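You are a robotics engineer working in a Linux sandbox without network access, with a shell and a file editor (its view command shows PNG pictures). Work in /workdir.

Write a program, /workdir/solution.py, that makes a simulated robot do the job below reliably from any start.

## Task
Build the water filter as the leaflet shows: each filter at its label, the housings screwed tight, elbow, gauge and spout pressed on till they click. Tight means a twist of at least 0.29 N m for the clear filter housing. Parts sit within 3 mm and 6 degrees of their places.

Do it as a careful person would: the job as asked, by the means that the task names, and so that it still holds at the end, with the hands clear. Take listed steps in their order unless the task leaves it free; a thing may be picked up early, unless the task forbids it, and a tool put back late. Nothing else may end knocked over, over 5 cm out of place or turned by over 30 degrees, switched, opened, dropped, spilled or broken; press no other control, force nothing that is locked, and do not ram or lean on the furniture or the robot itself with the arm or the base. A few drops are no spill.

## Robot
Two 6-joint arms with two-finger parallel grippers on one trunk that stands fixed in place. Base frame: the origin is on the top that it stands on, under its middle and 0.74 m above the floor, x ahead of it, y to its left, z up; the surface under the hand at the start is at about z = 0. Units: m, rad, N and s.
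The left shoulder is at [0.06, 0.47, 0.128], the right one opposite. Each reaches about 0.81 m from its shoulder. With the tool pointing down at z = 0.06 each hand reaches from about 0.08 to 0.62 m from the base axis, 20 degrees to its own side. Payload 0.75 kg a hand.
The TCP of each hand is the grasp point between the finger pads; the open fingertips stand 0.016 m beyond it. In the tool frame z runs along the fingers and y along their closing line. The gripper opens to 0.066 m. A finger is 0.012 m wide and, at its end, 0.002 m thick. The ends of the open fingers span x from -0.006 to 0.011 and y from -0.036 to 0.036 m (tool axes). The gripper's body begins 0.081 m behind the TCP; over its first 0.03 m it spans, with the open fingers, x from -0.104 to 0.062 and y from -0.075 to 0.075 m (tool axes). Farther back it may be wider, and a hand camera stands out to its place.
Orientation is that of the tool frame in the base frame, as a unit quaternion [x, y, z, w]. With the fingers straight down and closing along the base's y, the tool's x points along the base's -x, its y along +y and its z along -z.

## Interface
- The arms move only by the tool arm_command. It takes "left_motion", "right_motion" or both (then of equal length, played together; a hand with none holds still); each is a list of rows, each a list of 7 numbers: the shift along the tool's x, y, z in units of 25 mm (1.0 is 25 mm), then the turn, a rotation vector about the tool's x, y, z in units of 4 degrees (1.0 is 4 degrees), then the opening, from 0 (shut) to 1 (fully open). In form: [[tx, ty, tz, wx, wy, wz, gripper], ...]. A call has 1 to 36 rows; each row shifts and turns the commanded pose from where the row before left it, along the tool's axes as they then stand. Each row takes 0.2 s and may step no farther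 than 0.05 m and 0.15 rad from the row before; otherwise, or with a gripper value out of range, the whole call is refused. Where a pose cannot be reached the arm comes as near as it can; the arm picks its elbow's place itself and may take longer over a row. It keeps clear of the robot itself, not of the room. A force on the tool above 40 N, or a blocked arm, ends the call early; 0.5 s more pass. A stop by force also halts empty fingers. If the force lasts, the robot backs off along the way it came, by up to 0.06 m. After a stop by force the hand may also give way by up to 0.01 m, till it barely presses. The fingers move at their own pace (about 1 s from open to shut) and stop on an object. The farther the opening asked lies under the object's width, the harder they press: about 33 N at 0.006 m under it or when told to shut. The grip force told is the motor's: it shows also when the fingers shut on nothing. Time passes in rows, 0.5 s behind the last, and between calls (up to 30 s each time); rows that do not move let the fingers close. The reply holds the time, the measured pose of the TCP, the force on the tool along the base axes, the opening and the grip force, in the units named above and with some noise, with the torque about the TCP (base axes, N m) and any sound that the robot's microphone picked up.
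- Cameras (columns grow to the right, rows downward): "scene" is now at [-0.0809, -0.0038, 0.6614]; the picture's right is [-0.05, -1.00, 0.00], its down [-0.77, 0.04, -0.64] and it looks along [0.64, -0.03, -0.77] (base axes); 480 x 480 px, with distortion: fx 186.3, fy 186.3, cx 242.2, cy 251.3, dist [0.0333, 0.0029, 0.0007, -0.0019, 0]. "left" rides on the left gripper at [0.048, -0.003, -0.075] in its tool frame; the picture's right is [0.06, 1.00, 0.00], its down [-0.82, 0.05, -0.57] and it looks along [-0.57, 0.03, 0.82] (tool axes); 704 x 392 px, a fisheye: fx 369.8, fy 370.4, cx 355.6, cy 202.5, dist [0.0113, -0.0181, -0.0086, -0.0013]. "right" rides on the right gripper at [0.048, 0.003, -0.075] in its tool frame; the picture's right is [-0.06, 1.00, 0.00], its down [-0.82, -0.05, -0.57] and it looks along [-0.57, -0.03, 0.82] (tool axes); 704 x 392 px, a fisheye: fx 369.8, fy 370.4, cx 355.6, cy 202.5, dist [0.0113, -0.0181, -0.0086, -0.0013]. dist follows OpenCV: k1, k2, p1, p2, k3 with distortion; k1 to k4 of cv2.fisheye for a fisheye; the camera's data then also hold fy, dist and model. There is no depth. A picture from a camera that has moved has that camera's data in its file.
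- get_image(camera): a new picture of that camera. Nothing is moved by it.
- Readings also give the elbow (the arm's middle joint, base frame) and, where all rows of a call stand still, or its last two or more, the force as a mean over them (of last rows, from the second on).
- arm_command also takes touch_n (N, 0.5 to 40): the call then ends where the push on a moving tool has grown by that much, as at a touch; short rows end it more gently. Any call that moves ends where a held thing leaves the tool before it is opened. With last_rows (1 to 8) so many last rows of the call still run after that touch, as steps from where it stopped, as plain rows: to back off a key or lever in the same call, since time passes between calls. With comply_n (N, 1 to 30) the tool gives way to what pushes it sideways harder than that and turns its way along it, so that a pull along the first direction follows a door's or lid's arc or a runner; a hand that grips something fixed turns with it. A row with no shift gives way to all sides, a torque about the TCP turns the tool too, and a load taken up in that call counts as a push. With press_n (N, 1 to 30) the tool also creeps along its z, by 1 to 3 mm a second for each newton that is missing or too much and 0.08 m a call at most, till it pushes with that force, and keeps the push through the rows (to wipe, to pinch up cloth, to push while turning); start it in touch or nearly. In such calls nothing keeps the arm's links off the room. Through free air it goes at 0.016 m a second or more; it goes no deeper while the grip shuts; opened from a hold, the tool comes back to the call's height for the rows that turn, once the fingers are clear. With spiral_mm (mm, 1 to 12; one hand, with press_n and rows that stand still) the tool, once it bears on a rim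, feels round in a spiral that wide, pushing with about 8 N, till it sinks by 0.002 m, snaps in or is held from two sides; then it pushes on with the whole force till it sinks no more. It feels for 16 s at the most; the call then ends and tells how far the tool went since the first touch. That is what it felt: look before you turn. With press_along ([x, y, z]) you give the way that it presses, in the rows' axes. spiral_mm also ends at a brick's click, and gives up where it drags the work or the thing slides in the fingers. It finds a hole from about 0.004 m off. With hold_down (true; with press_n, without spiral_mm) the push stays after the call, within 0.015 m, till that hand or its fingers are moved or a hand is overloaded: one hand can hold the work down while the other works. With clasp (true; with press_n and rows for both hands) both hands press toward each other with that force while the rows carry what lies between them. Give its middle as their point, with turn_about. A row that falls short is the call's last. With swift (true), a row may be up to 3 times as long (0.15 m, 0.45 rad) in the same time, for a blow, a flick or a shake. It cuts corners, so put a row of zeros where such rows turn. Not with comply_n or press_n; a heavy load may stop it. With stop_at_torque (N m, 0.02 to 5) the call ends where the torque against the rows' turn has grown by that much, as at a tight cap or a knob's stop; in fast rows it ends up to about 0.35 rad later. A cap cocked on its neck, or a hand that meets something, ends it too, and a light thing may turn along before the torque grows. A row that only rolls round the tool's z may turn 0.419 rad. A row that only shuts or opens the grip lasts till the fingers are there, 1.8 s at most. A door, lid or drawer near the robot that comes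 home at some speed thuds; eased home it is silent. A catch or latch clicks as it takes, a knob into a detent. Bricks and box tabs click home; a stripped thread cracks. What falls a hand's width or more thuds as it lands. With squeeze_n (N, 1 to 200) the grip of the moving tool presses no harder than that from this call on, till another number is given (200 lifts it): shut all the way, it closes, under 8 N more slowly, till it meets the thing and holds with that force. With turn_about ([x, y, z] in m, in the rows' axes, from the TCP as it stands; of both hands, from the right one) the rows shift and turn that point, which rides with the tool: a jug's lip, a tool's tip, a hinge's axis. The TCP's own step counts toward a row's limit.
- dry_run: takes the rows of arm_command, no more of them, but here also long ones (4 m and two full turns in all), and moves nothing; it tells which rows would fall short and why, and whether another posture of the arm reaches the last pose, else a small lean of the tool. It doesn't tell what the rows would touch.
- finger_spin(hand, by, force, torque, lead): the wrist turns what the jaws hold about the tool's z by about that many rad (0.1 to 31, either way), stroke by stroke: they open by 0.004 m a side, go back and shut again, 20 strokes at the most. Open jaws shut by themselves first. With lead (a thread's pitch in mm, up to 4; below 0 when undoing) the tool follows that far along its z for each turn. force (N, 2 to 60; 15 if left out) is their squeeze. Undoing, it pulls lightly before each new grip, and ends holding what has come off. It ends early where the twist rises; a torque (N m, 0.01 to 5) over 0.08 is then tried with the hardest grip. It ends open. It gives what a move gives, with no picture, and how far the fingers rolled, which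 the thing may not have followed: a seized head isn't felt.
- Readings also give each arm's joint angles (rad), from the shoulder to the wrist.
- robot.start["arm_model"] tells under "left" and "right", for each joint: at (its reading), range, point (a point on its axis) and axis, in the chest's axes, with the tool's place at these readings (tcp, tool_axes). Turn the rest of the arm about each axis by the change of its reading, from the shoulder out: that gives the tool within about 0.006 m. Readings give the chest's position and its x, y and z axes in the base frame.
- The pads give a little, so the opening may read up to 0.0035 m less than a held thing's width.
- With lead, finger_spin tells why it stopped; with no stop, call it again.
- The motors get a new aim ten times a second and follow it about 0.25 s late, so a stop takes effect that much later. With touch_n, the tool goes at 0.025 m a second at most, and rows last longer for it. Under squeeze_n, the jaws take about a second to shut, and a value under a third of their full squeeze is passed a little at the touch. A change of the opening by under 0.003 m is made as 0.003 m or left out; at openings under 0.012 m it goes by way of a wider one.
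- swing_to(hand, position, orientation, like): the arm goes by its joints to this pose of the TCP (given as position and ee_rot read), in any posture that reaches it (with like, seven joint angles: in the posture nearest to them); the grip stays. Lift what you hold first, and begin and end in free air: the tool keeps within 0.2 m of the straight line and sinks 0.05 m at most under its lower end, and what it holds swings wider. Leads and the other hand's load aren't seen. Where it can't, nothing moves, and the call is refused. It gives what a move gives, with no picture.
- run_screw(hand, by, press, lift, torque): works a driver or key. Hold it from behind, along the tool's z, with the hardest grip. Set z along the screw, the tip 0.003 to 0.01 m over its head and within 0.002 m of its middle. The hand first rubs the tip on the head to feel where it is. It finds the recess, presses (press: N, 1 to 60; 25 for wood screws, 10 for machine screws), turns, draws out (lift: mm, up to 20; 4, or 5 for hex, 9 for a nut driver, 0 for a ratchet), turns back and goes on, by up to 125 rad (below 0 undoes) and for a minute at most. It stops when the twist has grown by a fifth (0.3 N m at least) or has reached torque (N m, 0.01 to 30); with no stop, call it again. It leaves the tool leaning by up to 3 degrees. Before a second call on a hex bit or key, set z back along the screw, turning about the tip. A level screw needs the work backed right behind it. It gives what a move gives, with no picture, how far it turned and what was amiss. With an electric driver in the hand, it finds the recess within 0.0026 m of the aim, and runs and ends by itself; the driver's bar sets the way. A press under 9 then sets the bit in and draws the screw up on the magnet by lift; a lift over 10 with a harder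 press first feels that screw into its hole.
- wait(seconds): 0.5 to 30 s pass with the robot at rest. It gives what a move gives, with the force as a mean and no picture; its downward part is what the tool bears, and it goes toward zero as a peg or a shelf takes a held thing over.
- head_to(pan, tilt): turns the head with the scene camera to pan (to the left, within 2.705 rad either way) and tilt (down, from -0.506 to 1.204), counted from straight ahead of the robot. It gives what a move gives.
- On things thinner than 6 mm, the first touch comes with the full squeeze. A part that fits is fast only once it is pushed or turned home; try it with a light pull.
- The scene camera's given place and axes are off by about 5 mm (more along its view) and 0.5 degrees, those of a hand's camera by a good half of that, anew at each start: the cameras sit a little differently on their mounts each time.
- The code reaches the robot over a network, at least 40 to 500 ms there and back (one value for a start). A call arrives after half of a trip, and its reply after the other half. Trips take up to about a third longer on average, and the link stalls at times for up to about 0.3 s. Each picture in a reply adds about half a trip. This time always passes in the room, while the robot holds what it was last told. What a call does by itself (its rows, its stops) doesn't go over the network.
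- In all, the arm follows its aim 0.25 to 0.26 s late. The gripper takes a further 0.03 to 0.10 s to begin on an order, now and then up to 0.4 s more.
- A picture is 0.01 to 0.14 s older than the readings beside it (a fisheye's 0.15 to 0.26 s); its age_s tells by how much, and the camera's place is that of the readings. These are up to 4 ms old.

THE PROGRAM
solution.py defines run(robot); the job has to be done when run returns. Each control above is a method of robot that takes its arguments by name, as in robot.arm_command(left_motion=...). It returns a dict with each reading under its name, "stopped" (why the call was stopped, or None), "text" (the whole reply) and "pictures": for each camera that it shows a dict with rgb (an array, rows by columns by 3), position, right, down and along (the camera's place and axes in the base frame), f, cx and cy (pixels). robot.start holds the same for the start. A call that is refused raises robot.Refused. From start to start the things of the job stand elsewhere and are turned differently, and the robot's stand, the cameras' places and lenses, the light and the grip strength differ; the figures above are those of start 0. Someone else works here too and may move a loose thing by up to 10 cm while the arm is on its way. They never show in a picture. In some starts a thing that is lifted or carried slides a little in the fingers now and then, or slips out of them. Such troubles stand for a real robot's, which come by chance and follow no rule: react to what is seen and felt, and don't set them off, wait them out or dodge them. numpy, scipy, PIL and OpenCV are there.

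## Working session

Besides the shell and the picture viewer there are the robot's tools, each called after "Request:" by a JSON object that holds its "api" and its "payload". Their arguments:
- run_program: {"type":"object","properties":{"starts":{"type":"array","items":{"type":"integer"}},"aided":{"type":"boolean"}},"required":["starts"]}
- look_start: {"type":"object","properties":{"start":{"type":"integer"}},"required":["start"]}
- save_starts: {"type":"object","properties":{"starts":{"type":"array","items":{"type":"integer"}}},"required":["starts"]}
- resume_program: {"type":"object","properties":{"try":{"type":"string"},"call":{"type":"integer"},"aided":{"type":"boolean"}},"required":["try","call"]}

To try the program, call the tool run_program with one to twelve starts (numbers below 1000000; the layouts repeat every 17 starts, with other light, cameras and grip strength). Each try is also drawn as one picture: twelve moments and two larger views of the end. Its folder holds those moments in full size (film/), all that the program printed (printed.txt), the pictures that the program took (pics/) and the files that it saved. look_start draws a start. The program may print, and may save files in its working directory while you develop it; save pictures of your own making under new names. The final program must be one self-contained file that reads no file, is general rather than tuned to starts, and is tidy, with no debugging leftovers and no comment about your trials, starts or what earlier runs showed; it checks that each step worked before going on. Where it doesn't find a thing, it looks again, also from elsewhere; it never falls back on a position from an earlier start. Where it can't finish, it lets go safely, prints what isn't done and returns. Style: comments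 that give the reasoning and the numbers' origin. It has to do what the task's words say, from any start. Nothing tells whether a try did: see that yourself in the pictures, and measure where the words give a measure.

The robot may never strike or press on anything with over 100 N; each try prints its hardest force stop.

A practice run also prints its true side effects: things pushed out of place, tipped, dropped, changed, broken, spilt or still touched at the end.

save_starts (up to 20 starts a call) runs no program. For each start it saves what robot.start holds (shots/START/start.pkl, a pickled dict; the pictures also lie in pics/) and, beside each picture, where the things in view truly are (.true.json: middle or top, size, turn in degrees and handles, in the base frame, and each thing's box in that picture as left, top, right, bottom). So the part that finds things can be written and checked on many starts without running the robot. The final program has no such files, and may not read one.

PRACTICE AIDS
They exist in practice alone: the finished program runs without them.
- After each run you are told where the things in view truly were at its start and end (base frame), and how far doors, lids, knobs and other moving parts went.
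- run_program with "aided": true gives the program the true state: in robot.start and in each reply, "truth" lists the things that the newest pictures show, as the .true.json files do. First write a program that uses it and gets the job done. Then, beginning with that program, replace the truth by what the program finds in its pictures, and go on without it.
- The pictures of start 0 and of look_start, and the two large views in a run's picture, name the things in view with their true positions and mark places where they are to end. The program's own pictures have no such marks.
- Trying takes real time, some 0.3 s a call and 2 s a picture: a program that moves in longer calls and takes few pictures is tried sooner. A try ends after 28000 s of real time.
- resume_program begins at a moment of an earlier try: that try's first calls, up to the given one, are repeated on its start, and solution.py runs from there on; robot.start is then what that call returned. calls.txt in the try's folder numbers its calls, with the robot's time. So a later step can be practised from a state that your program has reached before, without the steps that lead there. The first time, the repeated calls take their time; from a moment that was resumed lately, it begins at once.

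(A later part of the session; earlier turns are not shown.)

```bash
cd /workdir && cat src/20_shapes.py
```

```text
# ------------------------------------------------------------------ shapes
# Sizes are given in mm; they were measured in close pictures of the parts and of the gripper.
# Each thing has its origin in the middle of its foot and z along its axis.

# How the inside of an edge differs from its outside, as weights on log(red, green, blue).
# Such ratios don't change with exposure or colour cast.
BLUE, RED, ANY = np.array([-1.0, 0, 1]), np.array([1.0, -1, 0]), np.zeros(3)
LIGHT, DARK = np.ones(3) / 3, -np.ones(3) / 3


def edge(points, along, outward, fan, contrast, radius=0.0):
    """Samples of an edge, one a row. It is an outline where the line of sight grazes its
    rounding (radius) at a normal that lies within fan degrees of outward."""
    rows = np.zeros((len(points), 14))
    rows[:, 0:3], rows[:, 3:6], rows[:, 6:9] = np.array(points) * MM, along, outward
    rows[:, 9], rows[:, 10], rows[:, 11:] = radius * MM, np.cos(fan * DEG), contrast
    return rows


def rim(radius, z, face, contrast, count=24, rounding=0.0):
    """A top (face 1), bottom (-1) or painted (0) circle; a radius below 0 makes it a hole's."""
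    angle = (np.arange(count) + 0.5) * 2 * np.pi / count
    radial = np.c_[np.cos(angle), np.sin(angle), 0 * angle]
    return edge(radial * (radius - rounding) + [0, 0, z - face * rounding], np.cross(UP, radial),
                unit(radial + face * UP), 45 if face else 90, contrast, rounding)


def tube(points, radius, contrast):
    along = unit(np.gradient(np.array(points, float), axis=0))
    return np.vstack([edge(points, side * along, 0, 180, contrast, radius) for side in (1, -1)])


def wall(radius, low, high, contrast, count=4):
    return tube(np.linspace([0, 0, low], [0, 0, high], count), radius, contrast)


def border(corners, face, contrast, step, rounding=0.0):
    """The sides of a polygon whose corners run anticlockwise as seen from above."""
    sides = []
    for start, end in zip(np.array(corners, float), np.roll(corners, -1, 0)):
        outward = unit(np.cross(end - start, UP))
        points = np.linspace(start, end, int(norm(end - start) / step) + 2)[1:-1]
        sides.append(edge(points - rounding * (outward + face * UP), unit(end - start),
                          unit(outward + face * UP), 45 if face else 90, contrast, rounding))
    return np.vstack(sides)


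def oblong(x, y, half_x, half_y, z):
    return [(x + i * half_x, y + j * half_y, z) for i, j in ((-1, -1), (1, -1), (1, 1), (-1, 1))]


def put(pose, rows):
    rows = rows.copy()
    rows[:, :9] = (rows[:, :9].reshape(-1, 3) @ pose[:3, :3].T).reshape(-1, 9)
    rows[:, :3] += pose[:3, 3]
    return rows


def box(x, y, z, pose=np.eye(4)):
    """A solid is a pose and (half sizes, radius of its upright corners)."""
    spans = np.array([x, y, z]) * MM
    return pose @ shift(*spans.mean(1)), np.r_[np.ptp(spans, axis=1) / 2, 0]


def rod(start, end, radius):
    start, end = np.array(start) * MM, np.array(end) * MM
    x, y, z = unit(end - start)
    pose = shift(*(start + end) / 2) @ turn("z", np.arctan2(y, x)) @ turn("y", np.arccos(z))
    return pose, np.array([radius * MM, radius * MM, norm(end - start) / 2, radius * MM])


def post(radius, low, high, x=0.0, y=0.0):
    return rod((x, y, low), (x, y, high), radius)


def distance(points, solids, within=0.06):
    """Signed distance from each point to the nearest solid, cut off at within."""
    flat = np.ascontiguousarray(points.reshape(-1, 3).T)
    nearest = np.full(flat.shape[1], within)
    if solids and len(nearest):
        poses, sizes = (np.array(column) for column in zip(*solids))
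        extent = (np.abs(poses[:, :3, :3]) @ sizes[:, :3, None])[..., 0] + within
        close = (poses[:, :3, 3] + extent > flat.min(1)) & (poses[:, :3, 3] - extent < flat.max(1))
        for pose, size in zip(inverse(poses[close.all(1)]), sizes[close.all(1)]):
            over = np.abs(pose[:3, :3] @ flat + pose[:3, 3:]) - size[:3, None]
            near = np.flatnonzero(over.max(0) < within)
            x, y, z = over[:, near]
            side = corner_distance(x + size[3], y + size[3]) - size[3]
            nearest[near] = np.minimum(nearest[near], corner_distance(side, z))
    return nearest.reshape(points.shape[:-1])


def corner_distance(a, b):
    return np.hypot(np.maximum(a, 0), np.maximum(b, 0)) + np.minimum(np.maximum(a, b), 0)


def skin(solids, step=12 * MM):
    """Points on the surfaces of solids."""
    points = []
    for pose, size in solids:
        grid = lattice(*[np.linspace(-1, 1, int(2 * half / step) + 2) for half in size[:3]])
        grid = grid[np.abs(grid).max(1) == 1]
        if size[3]:
            grid[:, :2] *= (np.abs(grid[:, :2]).max(1) / (norm(grid[:, :2]) + 1e-9))[:, None]
        points.append(apply(pose, grid * size[:3]))
    return np.vstack(points)


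OPEN = 0.066
TIP = 14.5 * MM                                        # where the fingers end, found by touch
PAD = np.array([2.5, 0, 11]) * MM                      # the middle of the pads' ends
TILTS = np.array([0, 15, 30, 45, 60])                  # a hand that leans back reaches farther
AZIMUTH_STEP = 15 * DEG
AROUND = turn("z", np.arange(24) * AZIMUTH_STEP)


def pinch(point, azimuth, tilt, sideways=0, pad=PAD):
    """The tool's pose with its pads at a point (mm), leaning back and sideways (degrees)."""
    return (shift(*np.multiply(point, MM)) @ turn("z", azimuth * DEG) @ turn("x", sideways * DEG)
            @ turn("y", np.pi - tilt * DEG) @ shift(*-np.array(pad)))


# deep: how far the pads' ends reach past the point; floor: the lowest a fingertip may come.
Pinch = collections.namedtuple("Pinch", "point width azimuth sideways cost deep floor",
                               defaults=(0, 0, 0, 0, -1.5))


class Kind:
    """What a sort of thing looks like, what room it takes, and how it may be gripped.

    core: the edges that are the same however it is turned; rest: the others.
    opaque: the solids that hide things, if not all. lean: how far it may lean in its tray.
    pinches: each makes a grip with each tilt, and holds from these sides (indices of AROUND).
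    play: how much wider than the thing the fingers come and go.
    sure: the share of its outline that shows in a close picture, at the least.
    rests: the poses in which it may come to rest on its seat; fallen: those when it has fallen over.
    """

    def __init__(self, core, rest, solids, pinches=(), tilts=TILTS, sides=range(24), play=20,
                 opaque=None, lean=0.5, sure=0.45, rests=np.eye(4), fallen=np.eye(4)):
        self.edges = np.vstack(core + rest)
        self.core = self.edges[:sum(map(len, core))]
        self.round, self.lean, self.sure = not rest, lean, sure
        self.rests, self.fallen = np.reshape(rests, (-1, 4, 4)), np.reshape(fallen, (-1, 4, 4))
        self.solids, self.opaque = solids, solids if opaque is None else opaque
        self.height = self.edges[:, 2].max()
        if pinches:
            grips = list(itertools.product(pinches, tilts))
            self.skin, self.sides = skin(solids), np.array(sides)
            self.grips = np.array([pinch(p.point, p.azimuth, tilt, p.sideways) @ shift(z=p.deep * MM)
                                   for p, tilt in grips])
            lowest = apply(self.grips, [[11 * MM, 0, TIP]])[:, 0, 2]
            self.grips[:, 2, 3] += np.maximum([p.floor * MM for p, _ in grips] - lowest, 0)
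            self.widths = np.array([p.width * MM for p, _ in grips])
            self.gaps = np.minimum(self.widths + play * MM, OPEN)
            self.tilted = np.array([(tilt - tilts[0]) / 20 for _, tilt in grips])
            self.awkward = self.tilted + [p.cost for p, _ in grips]

    def fills(self, gap, grip):
        """Whether the fingers have closed on it; their ends may have caught a collar."""
        return -3 * MM < gap - self.widths[grip[0]] < 5 * MM


def lying(radius, middle, axis, tilts):
    """A thing tipped about an axis by these angles (degrees), its middle radius over the ground (mm)."""
    return shift(z=radius * MM) @ turn(axis, np.multiply(tilts, DEG)) @ shift(z=-middle * MM)


PLATE, SOCKET, PIN, NIPPLE = 34, 52, 68, 48            # heights on the base, from the table
SOCKETS = [(-90, 0), (0, 0), (90, 0)]                  # its origin is under the middle socket
LABELS = [(-121, -49), (-31, -49), (59, -49)]          # the coloured squares
NIPPLES = [(-170, 18), (-170, -32), (170, 0)]          # IN, GAUGE, OUT


def stud(x, y, radius, top, count):
    return put(shift(x * MM, y * MM), np.vstack([
        rim(radius, top, 1, BLUE, count, 1.5), rim(radius, PLATE, -1, BLUE, count),
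        wall(radius, PLATE + 6, top - 3, BLUE, 3)]))


BASE = Kind(
    [stud(0, 0, 23.2, SOCKET, 32)],
    [stud(x, y, 23.2, SOCKET, 32) for x, y in SOCKETS[::2]]
    + [stud(x, y, 5, NIPPLE, 10) for x, y in NIPPLES]
    + [border(oblong(x, y, 7.3, 7.3, PLATE), 0, DARK, 3.5) for x, y in LABELS]
    + [border(oblong(0, -12, 200, 55, z), face, BLUE, 9, 4) for z, face in ((PLATE, 1), (7.3, -1))],
    [box((-200, 200), (-67, 43), (0, PLATE))]
    + [post(radius, PLATE, top, x, y) for x, y in SOCKETS for radius, top in ((23, SOCKET), (6, PIN))]
    + [post(5, PLATE, NIPPLE, x, y) for x, y in NIPPLES])

CORD = AROUND[::2, :3, 0] * 26.25 + [0, 0, 2]
# On its socket a ring may stick tilted (degrees), its low side off the wall and off the plate (mm).
STUCK = [shift((26 + out) * MM, 0, up * MM) @ turn("y", tilt * DEG) @ shift(-26 * MM)
         for tilt, out, up in lattice(range(0, 29, 7), range(0, 13, 4), range(0, 19, 6)) if tilt + up < 29]
RING = Kind(
    [rim(radius, z, face, DARK, 24, 1.9) for radius in (29, -23.7) for z, face in ((4, 1), (0, -1))],
    [], [post(28.5, 0, 4)], [Pinch((0, y, 2), 4.5, floor=-2.2) for y in (-26.25, 26.25)], play=11,
    opaque=[rod(a, b, 4) for a, b in zip(CORD, np.roll(CORD, 1, 0))], sure=0.6,
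    rests=AROUND[:, None] @ STUCK @ inverse(AROUND)[:, None])

FILTER = Kind(
    [rim(19.3, 100, 1, LIGHT, 32, 2), rim(7, 98, 0, DARK, 16), wall(19, 8, 92, ANY, 10),
     rim(19.2, 0, -1, ANY, 24, 2), rim(19.2, 4, -1, ANY, 16), rim(19.2, 96, -1, ANY, 16)],
    [], [post(19, 0, 100)], [Pinch((0, 0, 68), 37, deep=5), Pinch((0, 0, 82), 37, cost=2)],
    fallen=lying(19, 50, "y", 90))

THREAD, HOME = 47, 38                                  # a housing's foot on the thread, and on its ring
COLLAR = np.vstack([rim(28.7, 19, 1, BLUE, 32), wall(28.7, 3, 16, BLUE)])
HOUSING = Kind(
    [COLLAR, rim(28.7, 0, -1, BLUE, 40), wall(27.2, 35, 112, ANY, 8), rim(27.2, 122, 1, ANY, 24, 6)],
    [], [post(28.5, 0, 19), post(27, 19, 122)],
    [Pinch((-2.5, 0, 88), 54, deep=5), Pinch((-2.5, 0, 100), 54, cost=2)], opaque=[post(28.5, 0, 19)],
    rests=shift(z=np.linspace(0, THREAD - HOME, 3) * MM), fallen=lying(28, 60, "y", 91))

ELBOW_ARM = shift(z=27.7 * MM) @ turn("y", -np.pi / 2)
ELBOW = Kind(
    [rim(6.1, 36, 1, LIGHT, 12), rim(8.3, 33.5, 1, LIGHT, 12), wall(8.3, 22, 31, LIGHT, 4),
     rim(11.1, 19.2, 1, LIGHT, 16, 1), wall(11.1, 2, 17, ANY, 7), rim(11.1, 0, -1, ANY, 20)],
    [put(ELBOW_ARM, np.vstack([wall(7, 11, 22, LIGHT, 6), rim(7, 23.5, 1, LIGHT, 16), rim(3, 27.5, 0, DARK, 10),
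                               rim(5.5, 27.5, 1, BLUE, 24), rim(5.5, 23.5, -1, BLUE, 24)]))],
    [post(11, 0, 19), post(8.3, 19, 33.5), rod((0, 0, 27.7), (-23, 0, 27.7), 7),
     rod((0, 0, 27.7), (-27, 0, 27.7), 5.5), post(6, 33, 36)],
    [Pinch((0, 0, 26), 16.5, azimuth, floor=24) for azimuth in (0, 180)]          # by its head
    + [Pinch((-9.25, 0, 28), 35.5, azimuth, cost=0.5, floor=21.5) for azimuth in (90, 270)]
    + [Pinch((-15, 0, 27), 14, 0, sideways, 3) for sideways in (-20, 20)],        # by its arm
    tilts=TILTS[:-1], sides=[0], fallen=turn("y", -10 * DEG) @ lying(11, 18, "x", (-90, 90)))

DIAL = [turn("z", (225 - 27 * k) * DEG) for k in range(11)]        # the needle rests on the first
GAUGE = Kind(
    [rim(18.2, 35.8, 0, LIGHT, 28), rim(1.9, 36, 0, DARK, 8), rim(20, 23, -1, ANY, 20),
     wall(11, 3, 18, ANY), rim(11, 0, -1, ANY, 12)],
    [put(DIAL[0], border(oblong(9, 0, 6, 0.5, 36), 0, RED, 1.6))]
    + [put(tick, border(oblong(15.5, 0, 1.5, 0.4, 35.5), 0, DARK, 2)) for tick in DIAL[1:]],
    [post(11, 0, 23), post(20, 23, 36)], [Pinch((0, 0, 27), 38.5, deep=7), Pinch((0, 0, 29), 38.5, cost=2)],
    fallen=lying(19, 23, "y", (69, 90)))

NECK = [(0, -35 + 34.7 * np.cos(a), 150 + 34.7 * np.sin(a)) for a in np.linspace(0, np.pi, 29)]
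NECK += [(0, -70, z) for z in (146, 143, 140, 137)]
STREAKS = np.vstack([tube(NECK[4:], radius, ANY) for radius in (0.7, 2.1, 3.5)])    # it is shiny
DROOP = 5.3 * DEG                                      # till it has clicked, it leans toward its neck
STEM = [post(11, 0, 41), post(8, 41, 44), post(4, 44, 150)]
SPOUT = Kind(
    [wall(11, 3, 38, ANY, 12), rim(11, 0.7, -1, ANY, 16), rim(11, 20.6, -1, DARK, 16),
     rim(11, 22.8, -1, LIGHT, 16), rim(11, 41.5, 0, ANY, 16), rim(8, 44.5, 0, ANY, 16),
     wall(4.5, 48, 146, ANY, 20)],
    [tube(NECK, 4.5, ANY), put(shift(y=-70 * MM), rim(4.5, 135, -1, ANY, 6))],
    STEM + [rod(a, b, 4) for a, b in zip(NECK[::4], NECK[4::4])],
    [Pinch((0, 0, z), 8, cost=cost) for z, cost in ((58, 0), (95, 1.5), (132, 2.5))],
    tilts=(55, 65, 75), sides=range(-13, 2),           # from the side, but not the neck's
    lean=3, sure=0.42, rests=turn("z", np.arange(0, 360, 3) * DEG)[:, None] @ turn("x", [0, DROOP]),
    fallen=lying(7, 100, "y", (-92, 92)))


def tray(half_x, half_y, height, rails=()):
    walls = [box((-half_x, half_x), (y - 2, y + 2), (0, height)) for y in (2 - half_y, half_y - 2)]
    walls += [box((x - 2, x + 2), (-half_y, half_y), (0, height)) for x in (2 - half_x, half_x - 2)]
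    walls += [box((x - 3, x + 3), (-81, -15), (0, RAILS)) for x in rails]
    return Kind([], [border(oblong(0, 0, half_x, half_y, height / 2), 0, BLUE, 20)], walls)


FLOOR, RAILS = 4, 12                                   # what parts rest on in a tray
LEFT_TRAY, RIGHT_TRAY = tray(140, 110, 13, (-100, -80, -10, 10, 80, 100)), tray(140, 100, 20)

# The leaflet leans back on an easel; its origin is under the middle of the easel.
LEAFLET = Kind(
    [], [border([(-96, -210, 2), (30, -210, 265), (30, 210, 265), (-96, 210, 2)], 0, LIGHT, 25)],
    [box((0, 150), (-215, 215), (0, 297), shift(-0.102) @ turn("y", 25.5 * DEG))])

# The gripper in the tool's frame: rail, camera, side box with its bracket, motor, wrist.
HAND = [box((-20, 21), (-76, 76), (-100, -74)), box((21, 64), (-12, 12), (-93, -72)),
        box((-112, -62), (-24, 24), (-141, -95)), box((-62, -40), (-14, 14), (-135, -110)),
        box((-40, 15), (-25, 25), (-140, -86)), post(42, -232, -140)]
# Sections of a finger: z, then its span in x, and in y counted from its pad outward.
FINGER = np.array([[14.5, -3, 8, 0, 2.5], [-10, -14, 17, 2, 13], [-42, -27, 29, 5, 25],
                   [-74, -21, 21, 5, 25]]) * MM


def finger(side, gap):
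    """Points on the left (side 1) or right (-1) finger."""
    heights = np.array([14.5, 8, 0, -10, -21, -32, -42, -53, -64, -74]) * MM
    points = []
    for z in heights:
        x0, x1, y0, y1 = [np.interp(-z, -FINGER[:, 0], column) for column in FINGER.T[1:]]
        across = np.linspace(x0, x1, int((x1 - x0) / (14 * MM)) + 2)
        points.append(lattice(across, side * (gap / 2 + np.array([y0, y1])), [z]))
    return np.vstack(points)


class Thing:
    def __init__(self, name, kind, pose=None):
        self.name, self.kind, self.pose = name, kind, pose
        self.stood = None                              # where it was picked up
        self.home = None                               # where it comes to rest on the base: spot, height

    @property
    def place(self):
        return self.pose[:3, 3]

    def solids(self, opaque=False):
        solids = self.kind.opaque if opaque else self.kind.solids
        return [] if self.pose is None else [(self.pose @ pose, size) for pose, size in solids]
```

```bash
cd /workdir && sed -n '150,202p;306,362p' runs/024_start35/out.txt | grep -v "register\|face" | sed 's/  */ /g; s/\[ /[/g; s/ \]/]/g' | cut -c1-170; cat dev/devlib.py | head -70
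```

```text
[123 198s] inspect 1 filter 0.66 at [387.9 -283.4 5.8] lean 0.3 ERR [5.8 -1.1 1.8] sediment
[126 202s] creep [0.5 0.1 1.8] sup 1.7 bend 1.67 [5.8 5.]
[127 203s] creep [0.2 -0.2 -0.9] sup 2.1 bend 1.68 [6.2 5.]
[128 204s] gripped gap 37.5 33.3 [1.5 1.8 9.3]
[133 221s] toppled filter at [171.5 -100. 36.7] lean 54.3 ERR [-53.1 -23.7 67.7] tilt 90 sediment
[133 221s] STEP filter 1 0
[139 233s] search filter 0.09 at [33.2 0.8 3.4] lean 3.6 ERR [-191.4 77.1 34.4] tilt 90 sediment
[145 242s] search filter 0.19 at [30.8 -18. -1.1] lean 0.6 ERR [-193.8 58.3 29.9] tilt 90 sediment
[151 252s] search filter 0.18 at [272.3 -249.9 -9.4] lean 6.5 ERR [-50.2 1.6 -13.4] resin
[157 262s] search filter 0.42 at [326.7 -249.1 14.9] lean 84.0 ERR [4.3 2.4 10.9] resin
[157 262s] plan filter right grip 8 1 turn 7 [inf 5.4]
[159 270s] inspect 1 filter 0.22 at [336.7 -249.1 17.] lean 83.8 ERR [14.2 2.4 13.] resin
[159 270s] TROUBLE the filter isn't where it should be
[159 270s] STEP filter 1 1
[166 288s] search filter 0.17 at [232.3 -329.9 2.7] lean 6.7 ERR [-90.2 -78.4 -1.3] resin
[172 303s] search filter 0.19 at [324.5 105.1 46.9] lean 6.1 ERR [99.9 181.3 77.9] tilt 90 sediment
[178 320s] search filter 0.25 at [325.1 103. 47.1] lean 7.6 ERR [100.5 179.3 78.1] tilt 90 sediment
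[184 335s] search filter 0.26 at [251.3 -362.2 17.4] lean 86.9 ERR [-71.2 -110.7 13.4] resin
[184 335s] TROUBLE the filter wasn't found
[184 335s] FAILED filter 1
[187 346s] inspect 1 housing 0.69 at [470.5 402.6 7.4] lean 0.5 ERR [-2. 0.9 3.4]
[187 346s] creep [2.6 -1. -1.7] sup -0.7 bend 1.32 [6.2 -5.]
[188 347s] creep [1.1 0.4 -2.6] sup -0.3 bend 1.33 [-11. 5.]
[190 350s] creep [0.3 -0.3 1.7] sup 2.9 bend 1.46 [10.8 0.9]
[191 351s] creep [-1.9 0.3 -2.5] sup -0.5 bend 1.46 [6.5 -5.]
[192 352s] creep [-0.8 -0.5 -2.7] sup -1.4 bend 1.46 [-10.9 -5.]
[193 353s] creep [-0.1 -0.8 0.6] sup -1.2 bend 1.46 [-10.9 5.]
[194 354s] gripped gap 53.7 32.7 [3.1 -0.2 -0.3]
[198 366s] toppled housing at [172.3 -0.2 35.8] lean 54.0 ERR [-52.7 52.1 68.8] tilt 91
[314 548s] inspect 2 onbase housing 0.73 at [-90. -0.3 38.6] lean 0.2 ERR [0.6 -0.6 0.6]
[314 548s] check housing [-0. -0.3 0.6] lean 0.2
[316 554s] inspect 1 elbow 0.60 at [290. -381.6 1.6] lean 0.9 yaw -88.5 ERR [4.1 -1.6 -2.4] 2.2
[319 558s] creep [-0.5 0. 1.4] sup 0.7 bend 2.22 [6.4 1.3]
[320 560s] gripped gap 16.7 32.8 [-0.5 0. 10.2]
[325 573s] toppled elbow at [169.2 -99.8 36.3] lean 54.5 yaw -89.8 ERR [-1.7 -26. 45.3] 103.9 tilt 90
[325 573s] STEP elbow 0
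[331 583s] search elbow 0.27 at [172.8 -71.8 -11.8] lean 4.7 yaw 174.9 ERR [1.9 2. -2.8] 8.7 tilt 90
[331 583s] plan elbow left grip 0 0 turn 0 [1.5 inf]
[331 583s] no route left -1.9393676668025341 12 3 from [0. -0.4 1.7 -0. 1.8 -0.] to [-1.3 0.7 1. -0.1 1.4 1.9] ends 40.0 30.876035520253122
[334 595s] inspect 1 elbow 0.51 at [172.4 -68.1 -14.4] lean 4.7 yaw 168.0 ERR [1.5 5.8 -5.4] 1.7 tilt 90
[337 600s] creep [5.4 -4.2 13.1] sup 17.2 bend 0.91 [13.8 5.]
[338 602s] ease [176.8 -69.1 37.2] sup 7.8
[339 602s] ease [176.5 -68.7 37.2] sup 3.7
[339 602s] TROUBLE the fingers met something on their way to the elbow
[339 602s] STEP elbow 1
[342 607s] plan elbow left grip 1 0 turn 0 [3.3 inf]
[344 609s] inspect 1 elbow 0.51 at [174.4 -69.5 -16.7] lean 4.7 yaw 170.0 ERR [1.6 5.6 -7.7] 1.7 tilt 90
[347 615s] creep [2.7 -2.7 12.1] sup 15.4 bend 0.71 [14.5 5.]
[348 616s] ease [178.7 -68.7 36.2] sup 4.9
[349 616s] ease [177.8 -69. 36.5] sup 2.3
[349 616s] TROUBLE the fingers met something on their way to the elbow
[349 616s] FAILED elbow
[354 629s] inspect 1 gauge 0.93 at [355. -374.6 3.9] lean 0.8 yaw -90.4 ERR [4. 0.3 -0.1] 0.3
[357 633s] creep [-0.3 0. 1.4] sup 1.5 bend 1.99 [8.1 3.7]
[358 635s] gripped gap 38.6 33.2 [-1.8 -0.2 2.9]
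[362 647s] toppled gauge at [150.2 -179.2 35.9] lean 54.1 yaw -5.9 ERR [43.2 27.6 37.9] 152.8 tilt 69
[362 647s] STEP gauge 0
[368 658s] search gauge 0.15 at [262.7 173.5 31.9] lean 20.5 yaw -130.7 ERR [155.7 380.3 33.9] 28.0 tilt 69
[374 669s] search gauge 0.19 at [260.4 170.3 29.2] lean 5.0 yaw -158.9 ERR [153.4 377.1 31.2] -0.2 tilt 69
[380 680s] search gauge 0.10 at [408.7 -252.1 10.1] lean 15.0 yaw 79.2 ERR [301.7 -45.2 12.1] -122.1 tilt 69
[386 691s] search gauge 0.17 at [263.8 172.6 30.7] lean 21.0 yaw -134.7 ERR [156.8 379.5 32.7] 24.0 tilt 69
[386 691s] TROUBLE the gauge wasn't found
[386 691s] STEP gauge 1
[386 691s] plan gauge left grip 1 4 turn 0 [1.7 3.7]
[388 701s] inspect 1 gauge 0.06 at [145.5 -182.9 36.9] lean 54.0 yaw -7.6 ERR [38.5 23.9 38.9] 151.1 tilt 69
[388 701s] TROUBLE the gauge isn't where it should be
[388 701s] FAILED gauge
[392 716s] inspect 1 spout 0.74 at [445.8 -380.4 4.5] lean 4.0 yaw 91.9 ERR [6. 1.5 -0.5] 2.6 tilt 4
[395 720s] creep [0.1 -0.6 0.5] sup -1.0 bend 1.44 [-12. 5.]
[396 722s] gripped gap 7.8 33.0 [5. -1.4 -0.8]
[401 735s] toppled spout at [149.3 -280.1 35.6] lean 55.2 yaw -159.5 ERR [57.3 98.9 -8.2] -13.8 tilt 92
import pickle, time as _time, traceback
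np.set_printoptions(precision=1, suppress=True, linewidth=200)
_OUT=[None]; _CALLS=[]; _LAST={}; _ALL={}
def LOG(*a):
    if _OUT[0] is None: _OUT[0]=open('out.txt','w')
    print('[%d %.0fs]'%(len(_CALLS)-1,_LAST.get('time',0)),*a,file=_OUT[0],flush=True)
_STD=('time','left_','right_','chest','head pan','left joints allow','right joints allow','taken','stops so far')
def truth_thing(t):
    KINDS={'base':BASE,'ring':RING,'sediment':FILTER,'carbon':FILTER,'resin':FILTER,'housing':HOUSING,'elbow':ELBOW,'gauge':GAUGE,'spout':SPOUT,'leaflet':LEAFLET,'grey tray':LEFT_TRAY}
    n=[k for k in KINDS if k in t['name']]
    if not n: return None
    n=n[0];K=KINDS[n]
    if 'pose' in t: T=Thing(n,K if n!='grey tray' or t['pose'][1,3]>0 else RIGHT_TRAY,t['pose']);T.tilt=0;return T
    R=turn('z',t['yaw']*DEG);h=t['size'][2]
    off={'base':(0,0.012),'elbow':(0.008,0),'spout':(0,0.0325)}.get(n,(0,0))
    if n=='spout': R=R@turn('x',t['tilt']*DEG)
    if n in('leaflet','grey tray'): R=R@turn('z',np.pi/2)
    if n=='grey tray' and t['size'][0]<0.21: K=RIGHT_TRAY
    T=Thing(n,K,shift(*t['centre'])@R@shift(*off,-h/2));T.tilt=t['tilt'];return T
def SEEN(msg,thing,share=None,base=None):
    ts=[t for t in map(truth_thing,_LAST.get('truth',[])) if t and t.kind is thing.kind]
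    if msg=='calibrated' and ts: _ALL['gauge']=thing.pose@inverse(ts[0].pose)
    G=_ALL.get('gauge',np.eye(4));tb=[t for t in map(truth_thing,_LAST.get('truth',[])) if t and t.kind is BASE]
    if base and distance(np.r_[thing.place[:2],PLATE*MM],base.solids())<5*MM:
        thing=Thing(thing.name,thing.kind,inverse(base.pose)@thing.pose);msg+=' onbase'
        if tb: G=inverse(tb[0].pose)
    for t in ts: t.pose=G@t.pose
    o='%s %s %s'%(msg,thing.name,'' if share is None else '%.2f'%share)
    if thing.pose is not None:
        o+=' at %s lean %.1f'%(thing.place/MM,lean_of(thing.pose)/DEG)+('' if thing.kind.round else ' yaw %.1f'%(yaw_of(thing.pose)/DEG))
        if ts:
            t=min(ts,key=lambda t:norm(t.place-thing.place))
            o+=' ERR %s'%((thing.place-t.place)/MM)+('' if thing.kind.round else ' %.1f'%(wrap(yaw_of(thing.pose)-yaw_of(t.pose))/DEG))+(' tilt %s'%t.tilt if t.tilt else '')+(' '+t.name if t.kind is FILTER else '')
    LOG(o)
def _light(reply):
    r=dict(reply)
    if r.get('pictures'): r['pictures']={c:{k:v for k,v in p.items() if k!='rgb'} for c,p in r['pictures'].items()}
    return r
class DEVROBOT:
    def __init__(s,robot):
        s.robot=robot;s.start=robot.start;s.Refused=robot.Refused;_CALLS.append(('start',{},_light(robot.start),_time.time()));_LAST.update(_light(robot.start))
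    def __getattr__(s,name):
        def f(**args):
            try: reply=getattr(s.robot,name)(**args)
            except s.Refused as e:
                _CALLS.append((name,args,str(e),_time.time()));raise
            _CALLS.append((name,args,_light(reply),_time.time()));_LAST.update(_light(reply))
            extra=[l for l in reply['text'].split('\n') if l and not l.startswith(_STD)]
            if extra or reply['stopped']: LOG('  >>',name,{k:v for k,v in args.items() if 'motion' not in k},extra,reply['stopped'] if not extra else '')
            if len(_CALLS)%50==0: DEVSAVE()
            return reply
        return f
def DEVSAVE():
    pickle.dump(_CALLS,open('calls.pkl','wb'))

_STATES={}
def DEVSTATE(job,name):
    T=job.things
    _STATES[name]=dict(call=len(_CALLS)-1,poses=[t.pose for t in T],mounted=[T.index(t) for t in job.mounted],filters=[T.index(t) for t in job.filters],arms=[(a.errors,a.slack,a.gap) for a in job.arms],labels=job.labels)
    pickle.dump(_STATES,open('states.pkl','wb'))
```

```bash
cd /workdir && cat dev/v1.py; cat dev/replay.py; export OMP_NUM_THREADS=1 OPENBLAS_NUM_THREADS=1; python3 dev/v1.py 024 35 153 155 157; ls -la /tmp/*.png | tail -3
```

```text
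exec(open('/workdir/dev/pre2.py').read())
r=Run(sys.argv[1],int(sys.argv[2]));ids=[int(a) for a in sys.argv[3:]]
print([(i,r.C[i][1]['camera'][0]) for i in r.pics if min(abs(i-j) for j in ids)<6])
ims=[]
for i in ids:
    i=max(p for p in r.pics if p<=i);im=np.ascontiguousarray(r.rgb(i)[::-1,::-1,:3]);cv2.putText(im,'%d %s'%(i,r.C[i][1]['camera']),(5,20),0,0.6,(255,255,0),2);ims.append(im)
sheet(ims,2)
# replay.py run start : runs that try's own program on its recorded replies, dumps the state before each inspect
import sys,os,pickle,glob,copy,numpy as np
from PIL import Image
n,st=sys.argv[1],int(sys.argv[2]);d=f'/workdir/runs/{n}_start{st}';C=pickle.load(open(d+'/calls.pkl','rb'))
F=sorted((f for f in glob.glob(d+'/pics/*.png') if not f.split('/')[-1].startswith('000')),key=lambda f:int(f.split('/')[-1].split('_')[0]));P=[i for i,c in enumerate(C) if c[0]=='get_image']
class Rob:
    class Refused(Exception): pass
    start=C[0][2];i=0
    def __getattr__(s,name):
        def f(**a):
            s.i+=1;c=C[s.i];assert c[0]==name,(s.i,name)
            if isinstance(c[2],str): raise s.Refused(c[2])
            r=copy.deepcopy(c[2])
            if name=='get_image': r['pictures'][a['camera']]['rgb']=np.array(Image.open(F[P.index(s.i)]))[...,:3]
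            return r
        return f
os.makedirs(f'/tmp/rp/{n}_{st}',exist_ok=True);os.chdir(f'/tmp/rp/{n}_{st}');g={};exec(compile(open(d+'/solution.py').read(),d+'/solution.py','exec'),g);D=[];rob=Rob();old=g['Lookout'].inspect
oldlook=g['Lookout'].look
def look(s,arm):
    v=oldlook(s,arm);v.call=rob.i;return v
g['Lookout'].look=look
def inspect(s,thing,views,loose,or_at):
    T=s.things;f=sys._getframe(1);e=dict(i=rob.i,thing=T.index(thing),arm=s.arms.index(f.f_locals['arm']),loose=loose,poses=[t.pose for t in T],mounted=[T.index(t) for t in s.mounted],edges=s.base.kind.edges,home=thing.home,
        arms=[(x.errors,T.index(x.held) if x.held else None,x.hold,x.grip) for x in s.arms],caller=sys._getframe(2).f_code.co_name,name=thing.name,alt=np.float32(or_at),views=[v.call for v in views]);D.append(e)
    try: e['ok']=False;e['ok']=old(s,thing,views,loose,or_at);return e['ok']
    finally: e['result']=thing.pose,s.base.pose
g['Lookout'].inspect=inspect;g['print']=lambda *a,**k:print(*a,**k) if 'file' in k else None
g['run'](rob);pickle.dump(D,open(d+'/inspects.pkl','wb'));print(n,st,len(D),rob.i,len(C)-1)
[(149, 'r'), (151, 'r'), (153, 'r'), (155, 'r'), (157, 'r'), (159, 'r'), (162, 'r')]
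-rw-r--r-- 1 agent agent  973139 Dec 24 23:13 /tmp/a.png
-rw-r--r-- 1 agent agent 1950184 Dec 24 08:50 /tmp/all.png
-rw-r--r-- 1 agent agent  710043 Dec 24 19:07 /tmp/b.png
```

```bash
cd /workdir && cat src/25_vision.py
```

```text
# ------------------------------------------------------------------ vision
# Things are found by laying their outlines over the pictures: score() tries many poses
# roughly, fit() draws one of them onto the edges to a fraction of a pixel.

class View:
    """A picture, with the true pose of its camera."""

    def __init__(self, picture, pose, fingers=()):
        self.pose = pose
        self.focal = np.float32([picture["f"], picture["fy"]])
        self.centre = np.float32([picture["cx"], picture["cy"]])
        self.dist, self.fisheye = np.float32(picture["dist"]), picture["model"] == "fisheye"
        # The offset keeps the grain of nearly black pixels from counting as contrast.
        self.colour = cv2.GaussianBlur(picture["rgb"].astype(np.float32), (0, 0), 0.7) + 12
        self.log = np.log(self.colour)
        self.clear = np.zeros(self.colour.shape[:2], np.uint8)
        self.clear[1:-1, 1:-1] = 1
        self.clear = cv2.erode(self.without(fingers).clear, np.ones((5, 5), np.uint8))
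        self.screens = []                              # solids of the other arm at that time

    def without(self, hulls):
        """This view, less what lies behind these sets of points."""
        view = copy.copy(self)
        view.clear = self.clear.copy()
        for points in hulls:
            cv2.fillConvexPoly(view.clear, cv2.convexHull(self.project(points).astype(np.int32)), 0)
        return view

    def at(self, pose):
        view = copy.copy(self)
        view.pose = pose
        return view

    def project(self, points):
        return self.pixels(*np.moveaxis((points - self.pose[:3, 3]) @ self.pose[:3, :3], -1, 0))

    def pixels(self, x, y, z):
        k = self.dist
        if self.fisheye:
            off = np.sqrt(x * x + y * y) + 1e-9
            angle = np.arctan2(off, z)
            s = np.minimum(angle, 1.2) ** 2
            gain = angle * (1 + s * (k[0] + s * (k[1] + s * (k[2] + s * k[3])))) / off
            x, y = x * gain, y * gain
        else:
            x, y = np.clip([x, y] / np.maximum(z, 1e-3), -3, 3)
            s = x * x + y * y
            gain = 1 + s * (k[0] + s * (k[1] + s * k[4]))
            x, y = (x * gain + 2 * k[2] * x * y + k[3] * (s + 2 * x * x),
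                    y * gain + 2 * k[3] * x * y + k[2] * (s + 2 * y * y))
        return np.stack([x * self.focal[0] + self.centre[0], y * self.focal[1] + self.centre[1]], -1)


def sample(image, pixels):
    return cv2.remap(image, np.float32(pixels), None, cv2.INTER_LINEAR, None, cv2.BORDER_REPLICATE)


def outline(edges, poses):
    """For a thing at these poses in a camera's frame: the outline's points, its outward normals,
    its tangents (each coordinate x poses x samples), and which samples are outline at all."""
    edges, poses = np.float32(edges), np.float32(poses)
    turned = np.moveaxis(poses[:, :3, :3], 1, 0)
    centre = turned @ edges[:, 0:3].T + poses[:, :3, 3].T[..., None]
    along, outward = turned @ edges[:, 3:6].T, turned @ edges[:, 6:9].T
    back = along * (centre * along).sum(0) - centre
    span = np.sqrt((back * back).sum(0)) + 1e-6
    back /= span
    side = along[[1, 2, 0]] * back[[2, 0, 1]] - along[[2, 0, 1]] * back[[1, 2, 0]]
    sine = np.minimum(edges[:, 9] / span, 1)
    normal = back * sine + side * np.copysign(np.sqrt(1 - sine ** 2), (side * outward).sum(0) + 1e-6)
    shows = ((normal * outward).sum(0) > edges[:, 10]) & (sine < 0.8)
    return centre + normal * edges[:, 9], normal, along, shows


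def score(edges, poses, views, blur):
    """From -1 to 1: how well the contrasts across the outline, probed blur metres to either
    side, are those expected. Contrast along an edge counts against it."""
    if len(poses) > 1000:
        return np.concatenate([score(edges, poses[k:k + 1000], views, blur)
                               for k in range(0, len(poses), 1000)])
    contrast, unsigned = np.float32(edges[:, 11:]), ~edges[:, 11:].any(1)
    total, count = 0, 0.15 * len(edges)
    for view in views:
        point, normal, along, shows = outline(edges, inverse(view.pose) @ poses)
        at = view.pixels(*point)
        out, on = view.pixels(*point + blur * normal) - at, view.pixels(*point + blur * along) - at
        step = sample(view.log, at - out) - sample(view.log, at + out)
        answer = np.einsum("psc,sc->ps", step, contrast)
        if unsigned.any():
            drift = sample(view.log, at - on) - sample(view.log, at + on)
            answer = np.where(unsigned, (np.abs(step) - np.abs(drift)) @ np.float32(LIGHT), answer)
        shows &= sample(view.clear, at) > 0
        total = total + (np.clip(answer / 0.25, -1, 1) * shows).sum(1)
        count = count + shows.sum(1)
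    return total / count


def best_poses(edges, poses, views, blur, count=1):
    """The best few poses. Of very many, most are first weeded out with a part of the edges."""
    if len(poses) > 1500:
        some = edges[np.linspace(0, len(edges) - 1, min(40, len(edges))).astype(int)]
        poses = poses[np.argsort(-score(some, poses, views, blur))[:600]]
    return poses[np.argsort(-score(edges, poses, views, blur))[:count]]


def distinct(poses, apart, count, points=((0, 0, 0),)):
    """The first few poses that put some of these points so far from where earlier ones put them."""
    chosen = []
    while len(poses) and len(chosen) < count:
        chosen.append(poses[0])
        places = apply(poses, points)
        poses = poses[norm(places - places[0]).max(1) > apart]
    return chosen


def in_sight(points, eye, solids):
    """Which of the points no solid hides from the eye."""
    shares = np.r_[0.008, 0.014, 0.022, 0.035, np.arange(0.05, 0.9, 0.04)]
    rays = points[..., None, :] + (eye - points)[..., None, :] * shares[:, None]
    return distance(rays, solids, 0.0).min(-1) > -1 * MM


def off_stem(kind, pose, view):
    """The spout's shiny stem is full of edges, which a neck laid over it would take for its own."""
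    return view.without([apply(pose, skin([post(8, 0, 170)]))]) if kind is SPOUT else view


def visible_edges(thing, view, others):
    """The samples of the thing's outline that this view should show."""
    edges = thing.kind.edges
    point, normal, _, shows = outline(edges, (inverse(view.pose) @ thing.pose)[None])
    pixels, core = view.pixels(*point), len(thing.kind.core)
    shows = shows[0] & (sample(view.clear, pixels)[0] > 0)
    shows[core:] &= sample(off_stem(thing.kind, thing.pose, view).clear, pixels)[0, core:] > 0
    screens = view.screens + [solid for other in others if other is not thing
                              for solid in other.solids(opaque=True)]
    if not thing.kind.round:
        screens = screens + thing.solids(opaque=True)
    beside = apply(view.pose, (point + 1.2 * MM * normal)[:, 0, shows].T)
    return edges[shows][in_sight(beside, view.pose[:3, 3], screens)]


def find_edges(edges, pose, view, reach):
    """Look up to reach pixels across the outline for the picture's edge. Gives the outline's
    points and normals, its pixels per metre, the edge's offset in pixels, and where one is."""
    point, normal, along, _ = outline(edges, (inverse(view.pose) @ pose)[None])
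    at = view.pixels(*point)[0]
    out = (view.pixels(*point + MM * normal)[0] - at) / MM
    on = unit(view.pixels(*point + MM * along)[0] - at)[:, None]
    steps = np.arange(-reach - 2, reach + 2.1, 0.5)
    line = at[:, None] + unit(out)[:, None] * steps[:, None]
    colour = sum(sample(view.colour, line + k * on) for k in (-1.2, 0, 1.2)) / 3
    slope = norm(colour[:, 5:-3] - colour[:, 3:-5])
    agrees = np.einsum("psc,pc->ps", np.log(colour[:, 1:-7] / colour[:, 7:-1]), edges[:, 11:])
    agrees[~edges[:, 11:].any(1)] = 1
    before, here, after = slope[:, :-2], slope[:, 1:-1], slope[:, 2:]
    steps = steps[5:-5]
    merit = (((here >= before) & (here > after) & (here > 4)) * np.sqrt(here)
             * np.clip(0.5 + agrees[:, 1:-1] / 0.15, 0.25, 1) / (1 + (steps / reach) ** 2))
    best = np.arange(len(edges)), merit.argmax(1)
    bend = np.minimum(before[best] - 2 * here[best] + after[best], -1e-6)
    offset = steps[best[1]] + 0.25 * np.clip((before[best] - after[best]) / bend, -1, 1)
    return (apply(view.pose, point[:, 0].T), normal[:, 0].T @ view.pose[:3, :3].T, norm(out),
            offset, merit[best] > 0)


def spread(across, height, lean, yaw):
    """How far a pose may be off (mm and degrees), as standard deviations in the base's axes."""
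    return np.array([across * MM, across * MM, height * MM, lean * DEG, lean * DEG, yaw * DEG])


def nudge(pose, change):
    """Shift a pose, and turn it about its own origin, along the base's axes."""
    change = np.asarray(change)
    moved = shift(*np.moveaxis(pose[:3, 3] + change[..., :3], -1, 0))
    moved[..., :3, :3] = Rotation.from_rotvec(change[..., 3:]).as_matrix() @ pose[:3, :3]
    return moved


def difference(pose, start):
    """The nudge that takes start to pose."""
    return np.r_[(pose - start)[:3, 3], to_vector(pose @ inverse(start))[3:]]


def nearest(poses, pose, loose):
    return min(poses, key=lambda other: norm(difference(pose, other) / loose), default=pose)


SCATTER = np.random.default_rng(0).normal(size=(360, 6))


def home_in(edges, pose, views, loose, blurs):
    """A better pose within about loose of this one. Round by round, the best poses are
    scattered less widely and scored more sharply."""
    pivot, poses = np.eye(4), pose[None]
    for blur in blurs:
        changes = np.array_split(SCATTER * loose * (blur / blurs[0]) ** 1.5, len(poses))
        poses = np.concatenate([poses] + [nudge(pose @ pivot, change) @ inverse(pivot)
                                          for pose, change in zip(poses, changes)])
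        pivot, poses = shift(*edges[:, :3].mean(0)), best_poses(edges, poses, views, blur * MM, 5)
    return poses[0]


def best_turn(kind, pose, views):
    """The turn about its own axis in which a thing that isn't round matches best."""
    turns = pose @ turn("z", np.arange(0, 360, 3) * DEG)
    views = [off_stem(kind, pose, view) for view in views]
    return best_poses(kind.edges[len(kind.core):], turns, views, (3 if kind is SPOUT else 1.5) * MM)[0]


# share: how much of the visible outline lies on an edge; evidence: how many samples do, less half
# of all (clutter gives up to that); covariance: of the pose; cameras: their poses after the fit.
Fit = collections.namedtuple("Fit", "share evidence covariance cameras")


def fit(subjects, views, others, reaches, eye=spread(1, 0.5, 0.1, 0.1)):
    """Move things onto their edges. subjects: (thing, expected pose, how far it may be off).
    The first camera is taken as right; the others may be off by eye. Gives the first thing's Fit."""
    things, expected, loose = zip(*subjects)
    views = [view.at(view.pose) for view in views]
    bodies = [*things, *views]
    stiffness = np.concatenate([*loose, eye / 1000] + [eye] * (len(views) - 1)) ** -2.0
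    moved = np.concatenate([difference(thing.pose, pose) for thing, pose in zip(things, expected)]
                           + [np.zeros(6)] * len(views))
    sights = [(t, v, visible_edges(thing, view, others))
              for t, thing in enumerate(things) for v, view in enumerate(views, len(things))]
    sights = [sight for sight in sights if len(sight[2])]
    count = sum(len(edges) for t, _, edges in sights if t == 0)
    if not count:
        return Fit(0.0, 0.0, np.diag(loose[0] ** 2), [view.pose for view in views])
    for reach in reaches:
        blocks = []
        for t, v, edges in sights:
            point, normal, scale, offset, found = find_edges(edges, bodies[t].pose, bodies[v], reach)
            block = np.zeros((len(edges), len(moved)))
            for index, sign in ((t, 1), (v, -1)):
                lever = np.cross(point - bodies[index].pose[:3, 3], normal)
                block[:, 6 * index:6 * index + 6] = sign * scale[:, None] * np.c_[normal, lever]
            blocks.append((block, offset, found))
        slopes, offset, found = (np.concatenate(column) for column in zip(*blocks))
        change = np.zeros(len(moved))
        for width in np.geomspace(reach, max(reach / 5, 0.7), 5):      # outliers fade out
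            weight = found / (1 + ((offset - slopes @ change) / width) ** 2) ** 2
            firmness = slopes.T @ (slopes * weight[:, None]) + np.diag(stiffness)
            change = np.linalg.solve(firmness, slopes.T @ (weight * offset) - stiffness * moved)
        moved += change
        for body, step in zip(bodies, change.reshape(-1, 6)):
            body.pose = nudge(body.pose, step)
    on_edge = (found & (np.abs(offset - slopes @ change) < 1.2))[:count].sum()
    return Fit(on_edge / (count + 4), on_edge - count / 2, inverse(firmness)[:6, :6],
               [view.pose for view in views])
```

View /tmp/a.png

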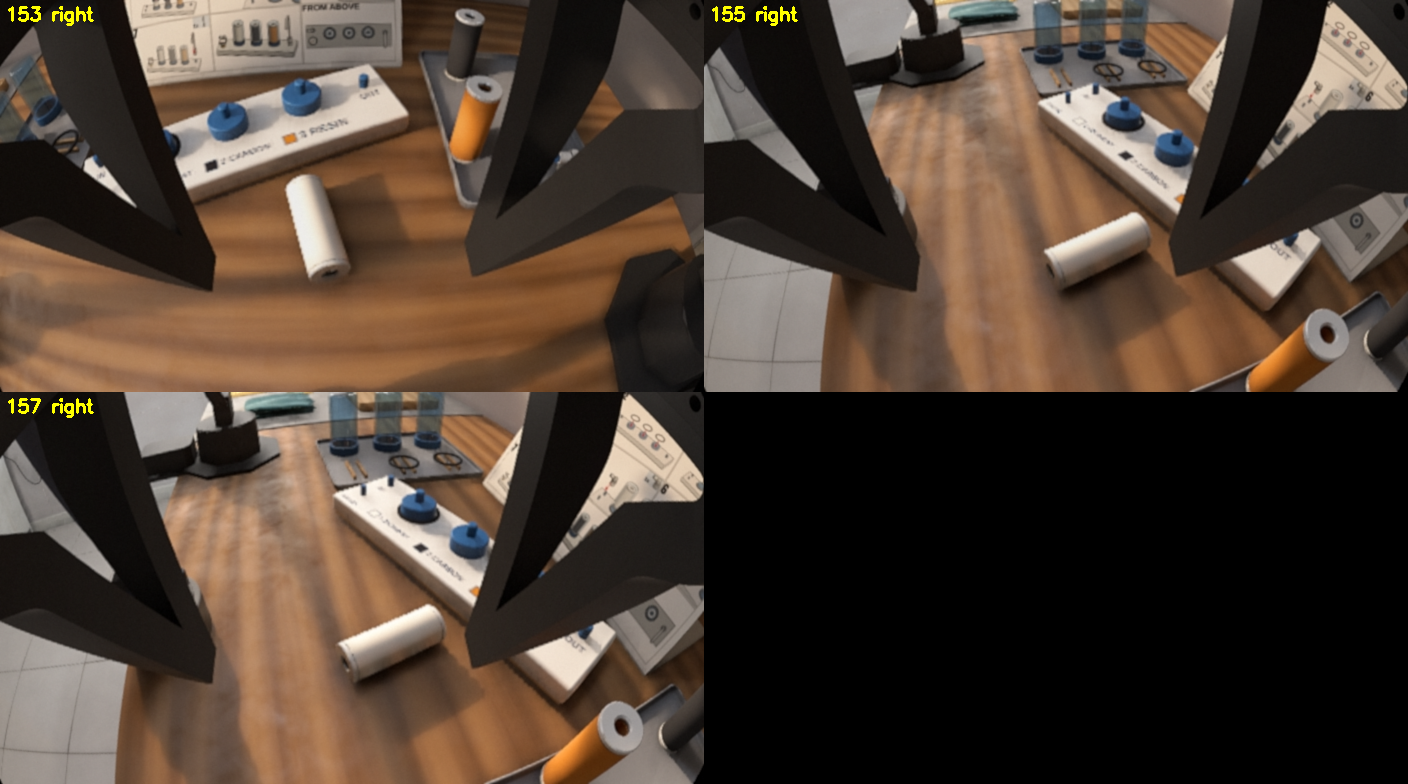

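```bash
cd /workdir && awk '/toppled filter/,/FAILED filter/; /toppled elbow/,/END/' runs/024_start37/out.txt | grep -v "register\|face" | sed 's/  */ /g; s/\[ /[/g; s/ \]/]/g' | cut -c1-170
```

```text
[91 163s] toppled filter at [153.1 -78.3 34.6] lean 54.1 ERR [11.8 182. 65.6] tilt 90 sediment
[91 163s] STEP filter 1 0
[97 171s] search filter 0.21 at [270. -221.4 4.] lean 9.4 ERR [0.7 104.2 -0.] resin
[103 176s] search filter 0.18 at [267. -221.1 7.3] lean 9.1 ERR [-2.2 104.6 3.3] resin
[109 181s] search filter 0.21 at [16.1 152. 1.5] lean 17.9 ERR [-125.3 412.3 32.5] tilt 90 sediment
[115 186s] search filter 0.55 at [290.9 -124.5 57.6] lean 100.6 ERR [21.7 201.1 53.6] resin
[115 186s] TROUBLE no way to carry the filter
[115 186s] STEP filter 1 1
[115 186s] TROUBLE no way to carry the filter
[115 186s] FAILED filter 1
[280 484s] toppled elbow at [146.2 -77.7 36.5] lean 54.4 yaw 31.0 ERR [6.5 36. 45.5] 34.1 tilt 90
[280 484s] STEP elbow 0
[281 486s] >> arm_command {} ['right hand out of reach, approached as far as the arm can: row 3 (row 3: joint 5 at its end (1 is at the shoulder); short by 0.013 m and 0.
[281 486s] TROUBLE the right arm fell short
[281 486s] STEP elbow 1
[281 486s] plan elbow left grip 1 0 turn 0 [2.6 inf]
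[282 490s] TROUBLE the right arm fell short
[282 490s] FAILED elbow
[285 494s] inspect 1 gauge 0.95 at [301.6 -429.2 5.3] lean 0.5 yaw -87.2 ERR [0.6 0.5 1.3] -0.1
[288 498s] creep [0. 0.6 1.3] sup 1.4 bend 2.21 [6.4 5.]
[289 499s] gripped gap 38.4 33.1 [-0.7 0.1 2.9]
[293 510s] toppled gauge at [149.5 -179.1 36.6] lean 54.8 yaw -40.2 ERR [78. 19.1 36.6] 74.9 tilt 180
[293 510s] STEP gauge 0
[293 510s] detour [0. -0.3 0. 0. 0. 0.] 0
[299 524s] search gauge 0.11 at [292.3 133.5 32.3] lean 17.3 yaw -135.6 ERR [220.8 331.7 32.3] -20.5 tilt 180
[305 532s] search gauge 0.17 at [316. -148.1 32.4] lean 5.0 yaw -73.9 ERR [244.5 50.1 32.4] 41.2 tilt 180
[311 540s] search gauge 0.09 at [140.6 -131. 2.3] lean 2.8 yaw -40.5 ERR [69.1 67.2 2.3] 74.6 tilt 180
[317 551s] search gauge 0.16 at [294.6 -347.4 17.9] lean 90.3 yaw 99.0 ERR [223.1 -149.3 17.9] -145.9 tilt 180
[317 551s] TROUBLE the gauge wasn't found
[317 551s] STEP gauge 1
[317 551s] plan gauge right grip 0 16 turn 22 RELAY [200. 0. 0.] [7.9 7.8 13.7 20.4 7.8 13.5 10.9 22.4 7.5 15.3 10.7 14.4 7.5 11.2]
[319 559s] inspect 1 gauge 0.07 at [150.4 -178.4 37.3] lean 54.6 yaw -41.8 ERR [78.9 19.8 37.3] 73.4 tilt 180
[319 559s] TROUBLE the gauge isn't where it should be
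[319 559s] FAILED gauge
[322 572s] inspect 1 spout 0.77 at [391.6 -431.4 5.1] lean 3.1 yaw 92.7 ERR [1.6 -1.5 0.1] -0.1 tilt 4
[325 576s] creep [-0.3 -0.2 2.7] sup -1.8 bend 1.62 [-9.3 5.]
[326 577s] creep [0.3 0.4 1.3] sup 1.5 bend 1.62 [10.7 -4.9]
[327 578s] gripped gap 7.9 32.6 [-2. 0.5 3.3]
[332 591s] toppled spout at [187.3 0.8 40.3] lean 55.0 yaw 90.2 ERR [-52.9 -168.6 -3.6] 148.3 tilt 92
[332 591s] STEP spout 0
[339 610s] search spout 0.14 at [285.7 80.5 39.8] lean 7.3 yaw 176.3 ERR [45.4 -89. -4.] -125.5 tilt 92
[341 614s] detour [0.2 0. 0. 0. 0. 0.] 0
[344 625s] detour [0.2 0. 0. 0. 0. 0.] 0
[346 632s] search spout 0.17 at [319.1 196.4 1.6] lean 4.6 yaw 137.0 ERR [78.9 27. -42.2] -164.9 tilt 92
[348 641s] detour [0.2 0. 0. 0. 0. 0.] 0
[352 650s] search spout 0.10 at [327.3 103.5 36.5] lean 4.9 yaw -0.2 ERR [87. -65.9 -7.3] 57.9 tilt 92
[358 660s] search spout 0.32 at [354.6 194.6 43.4] lean 90.6 yaw -1.0 ERR [114.3 25.1 -0.4] 57.2 tilt 92
[358 660s] plan spout left grip 2 -10 turn 14 [10.8 inf 11.6 inf 11.5 inf]
[360 670s] inspect 1 spout 0.24 at [350.3 195.2 44.8] lean 88.7 yaw -6.7 ERR [110. 25.7 1.] 51.4 tilt 92
[360 670s] TROUBLE the spout isn't where it should be
[360 670s] STEP spout 1
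[366 682s] search spout 0.38 at [311.2 -209.7 33.4] lean 10.6 yaw -40.6 ERR [71. -379.2 -10.4] 17.5 tilt 92
[366 682s] plan turn spout right grip 0 -2 stroke -51 of -51 [6.8 3.7]
[372 696s] neck 13
[372 696s] inspect 2 onbase spout 0.00 at [171.8 -5. 35.7] lean 2.8 yaw 124.5 ERR [377.6 77.7 -8.1] 91.5 tilt 92
[374 702s] neck 15
[374 702s] inspect 2 onbase spout 0.00 at [171.3 -5.7 31.2] lean 2.2 yaw 123.1 ERR [377.1 77. -12.6] 90.1 tilt 92
[376 706s] neck 15
[376 706s] inspect 2 onbase spout 0.00 at [171.5 -5.4 35.5] lean 2.2 yaw 130.1 ERR [377.3 77.2 -8.3] 97.1 tilt 92
[376 706s] TROUBLE the spout isn't where it should be
[376 706s] FAILED spout
[378 716s] END 4
```

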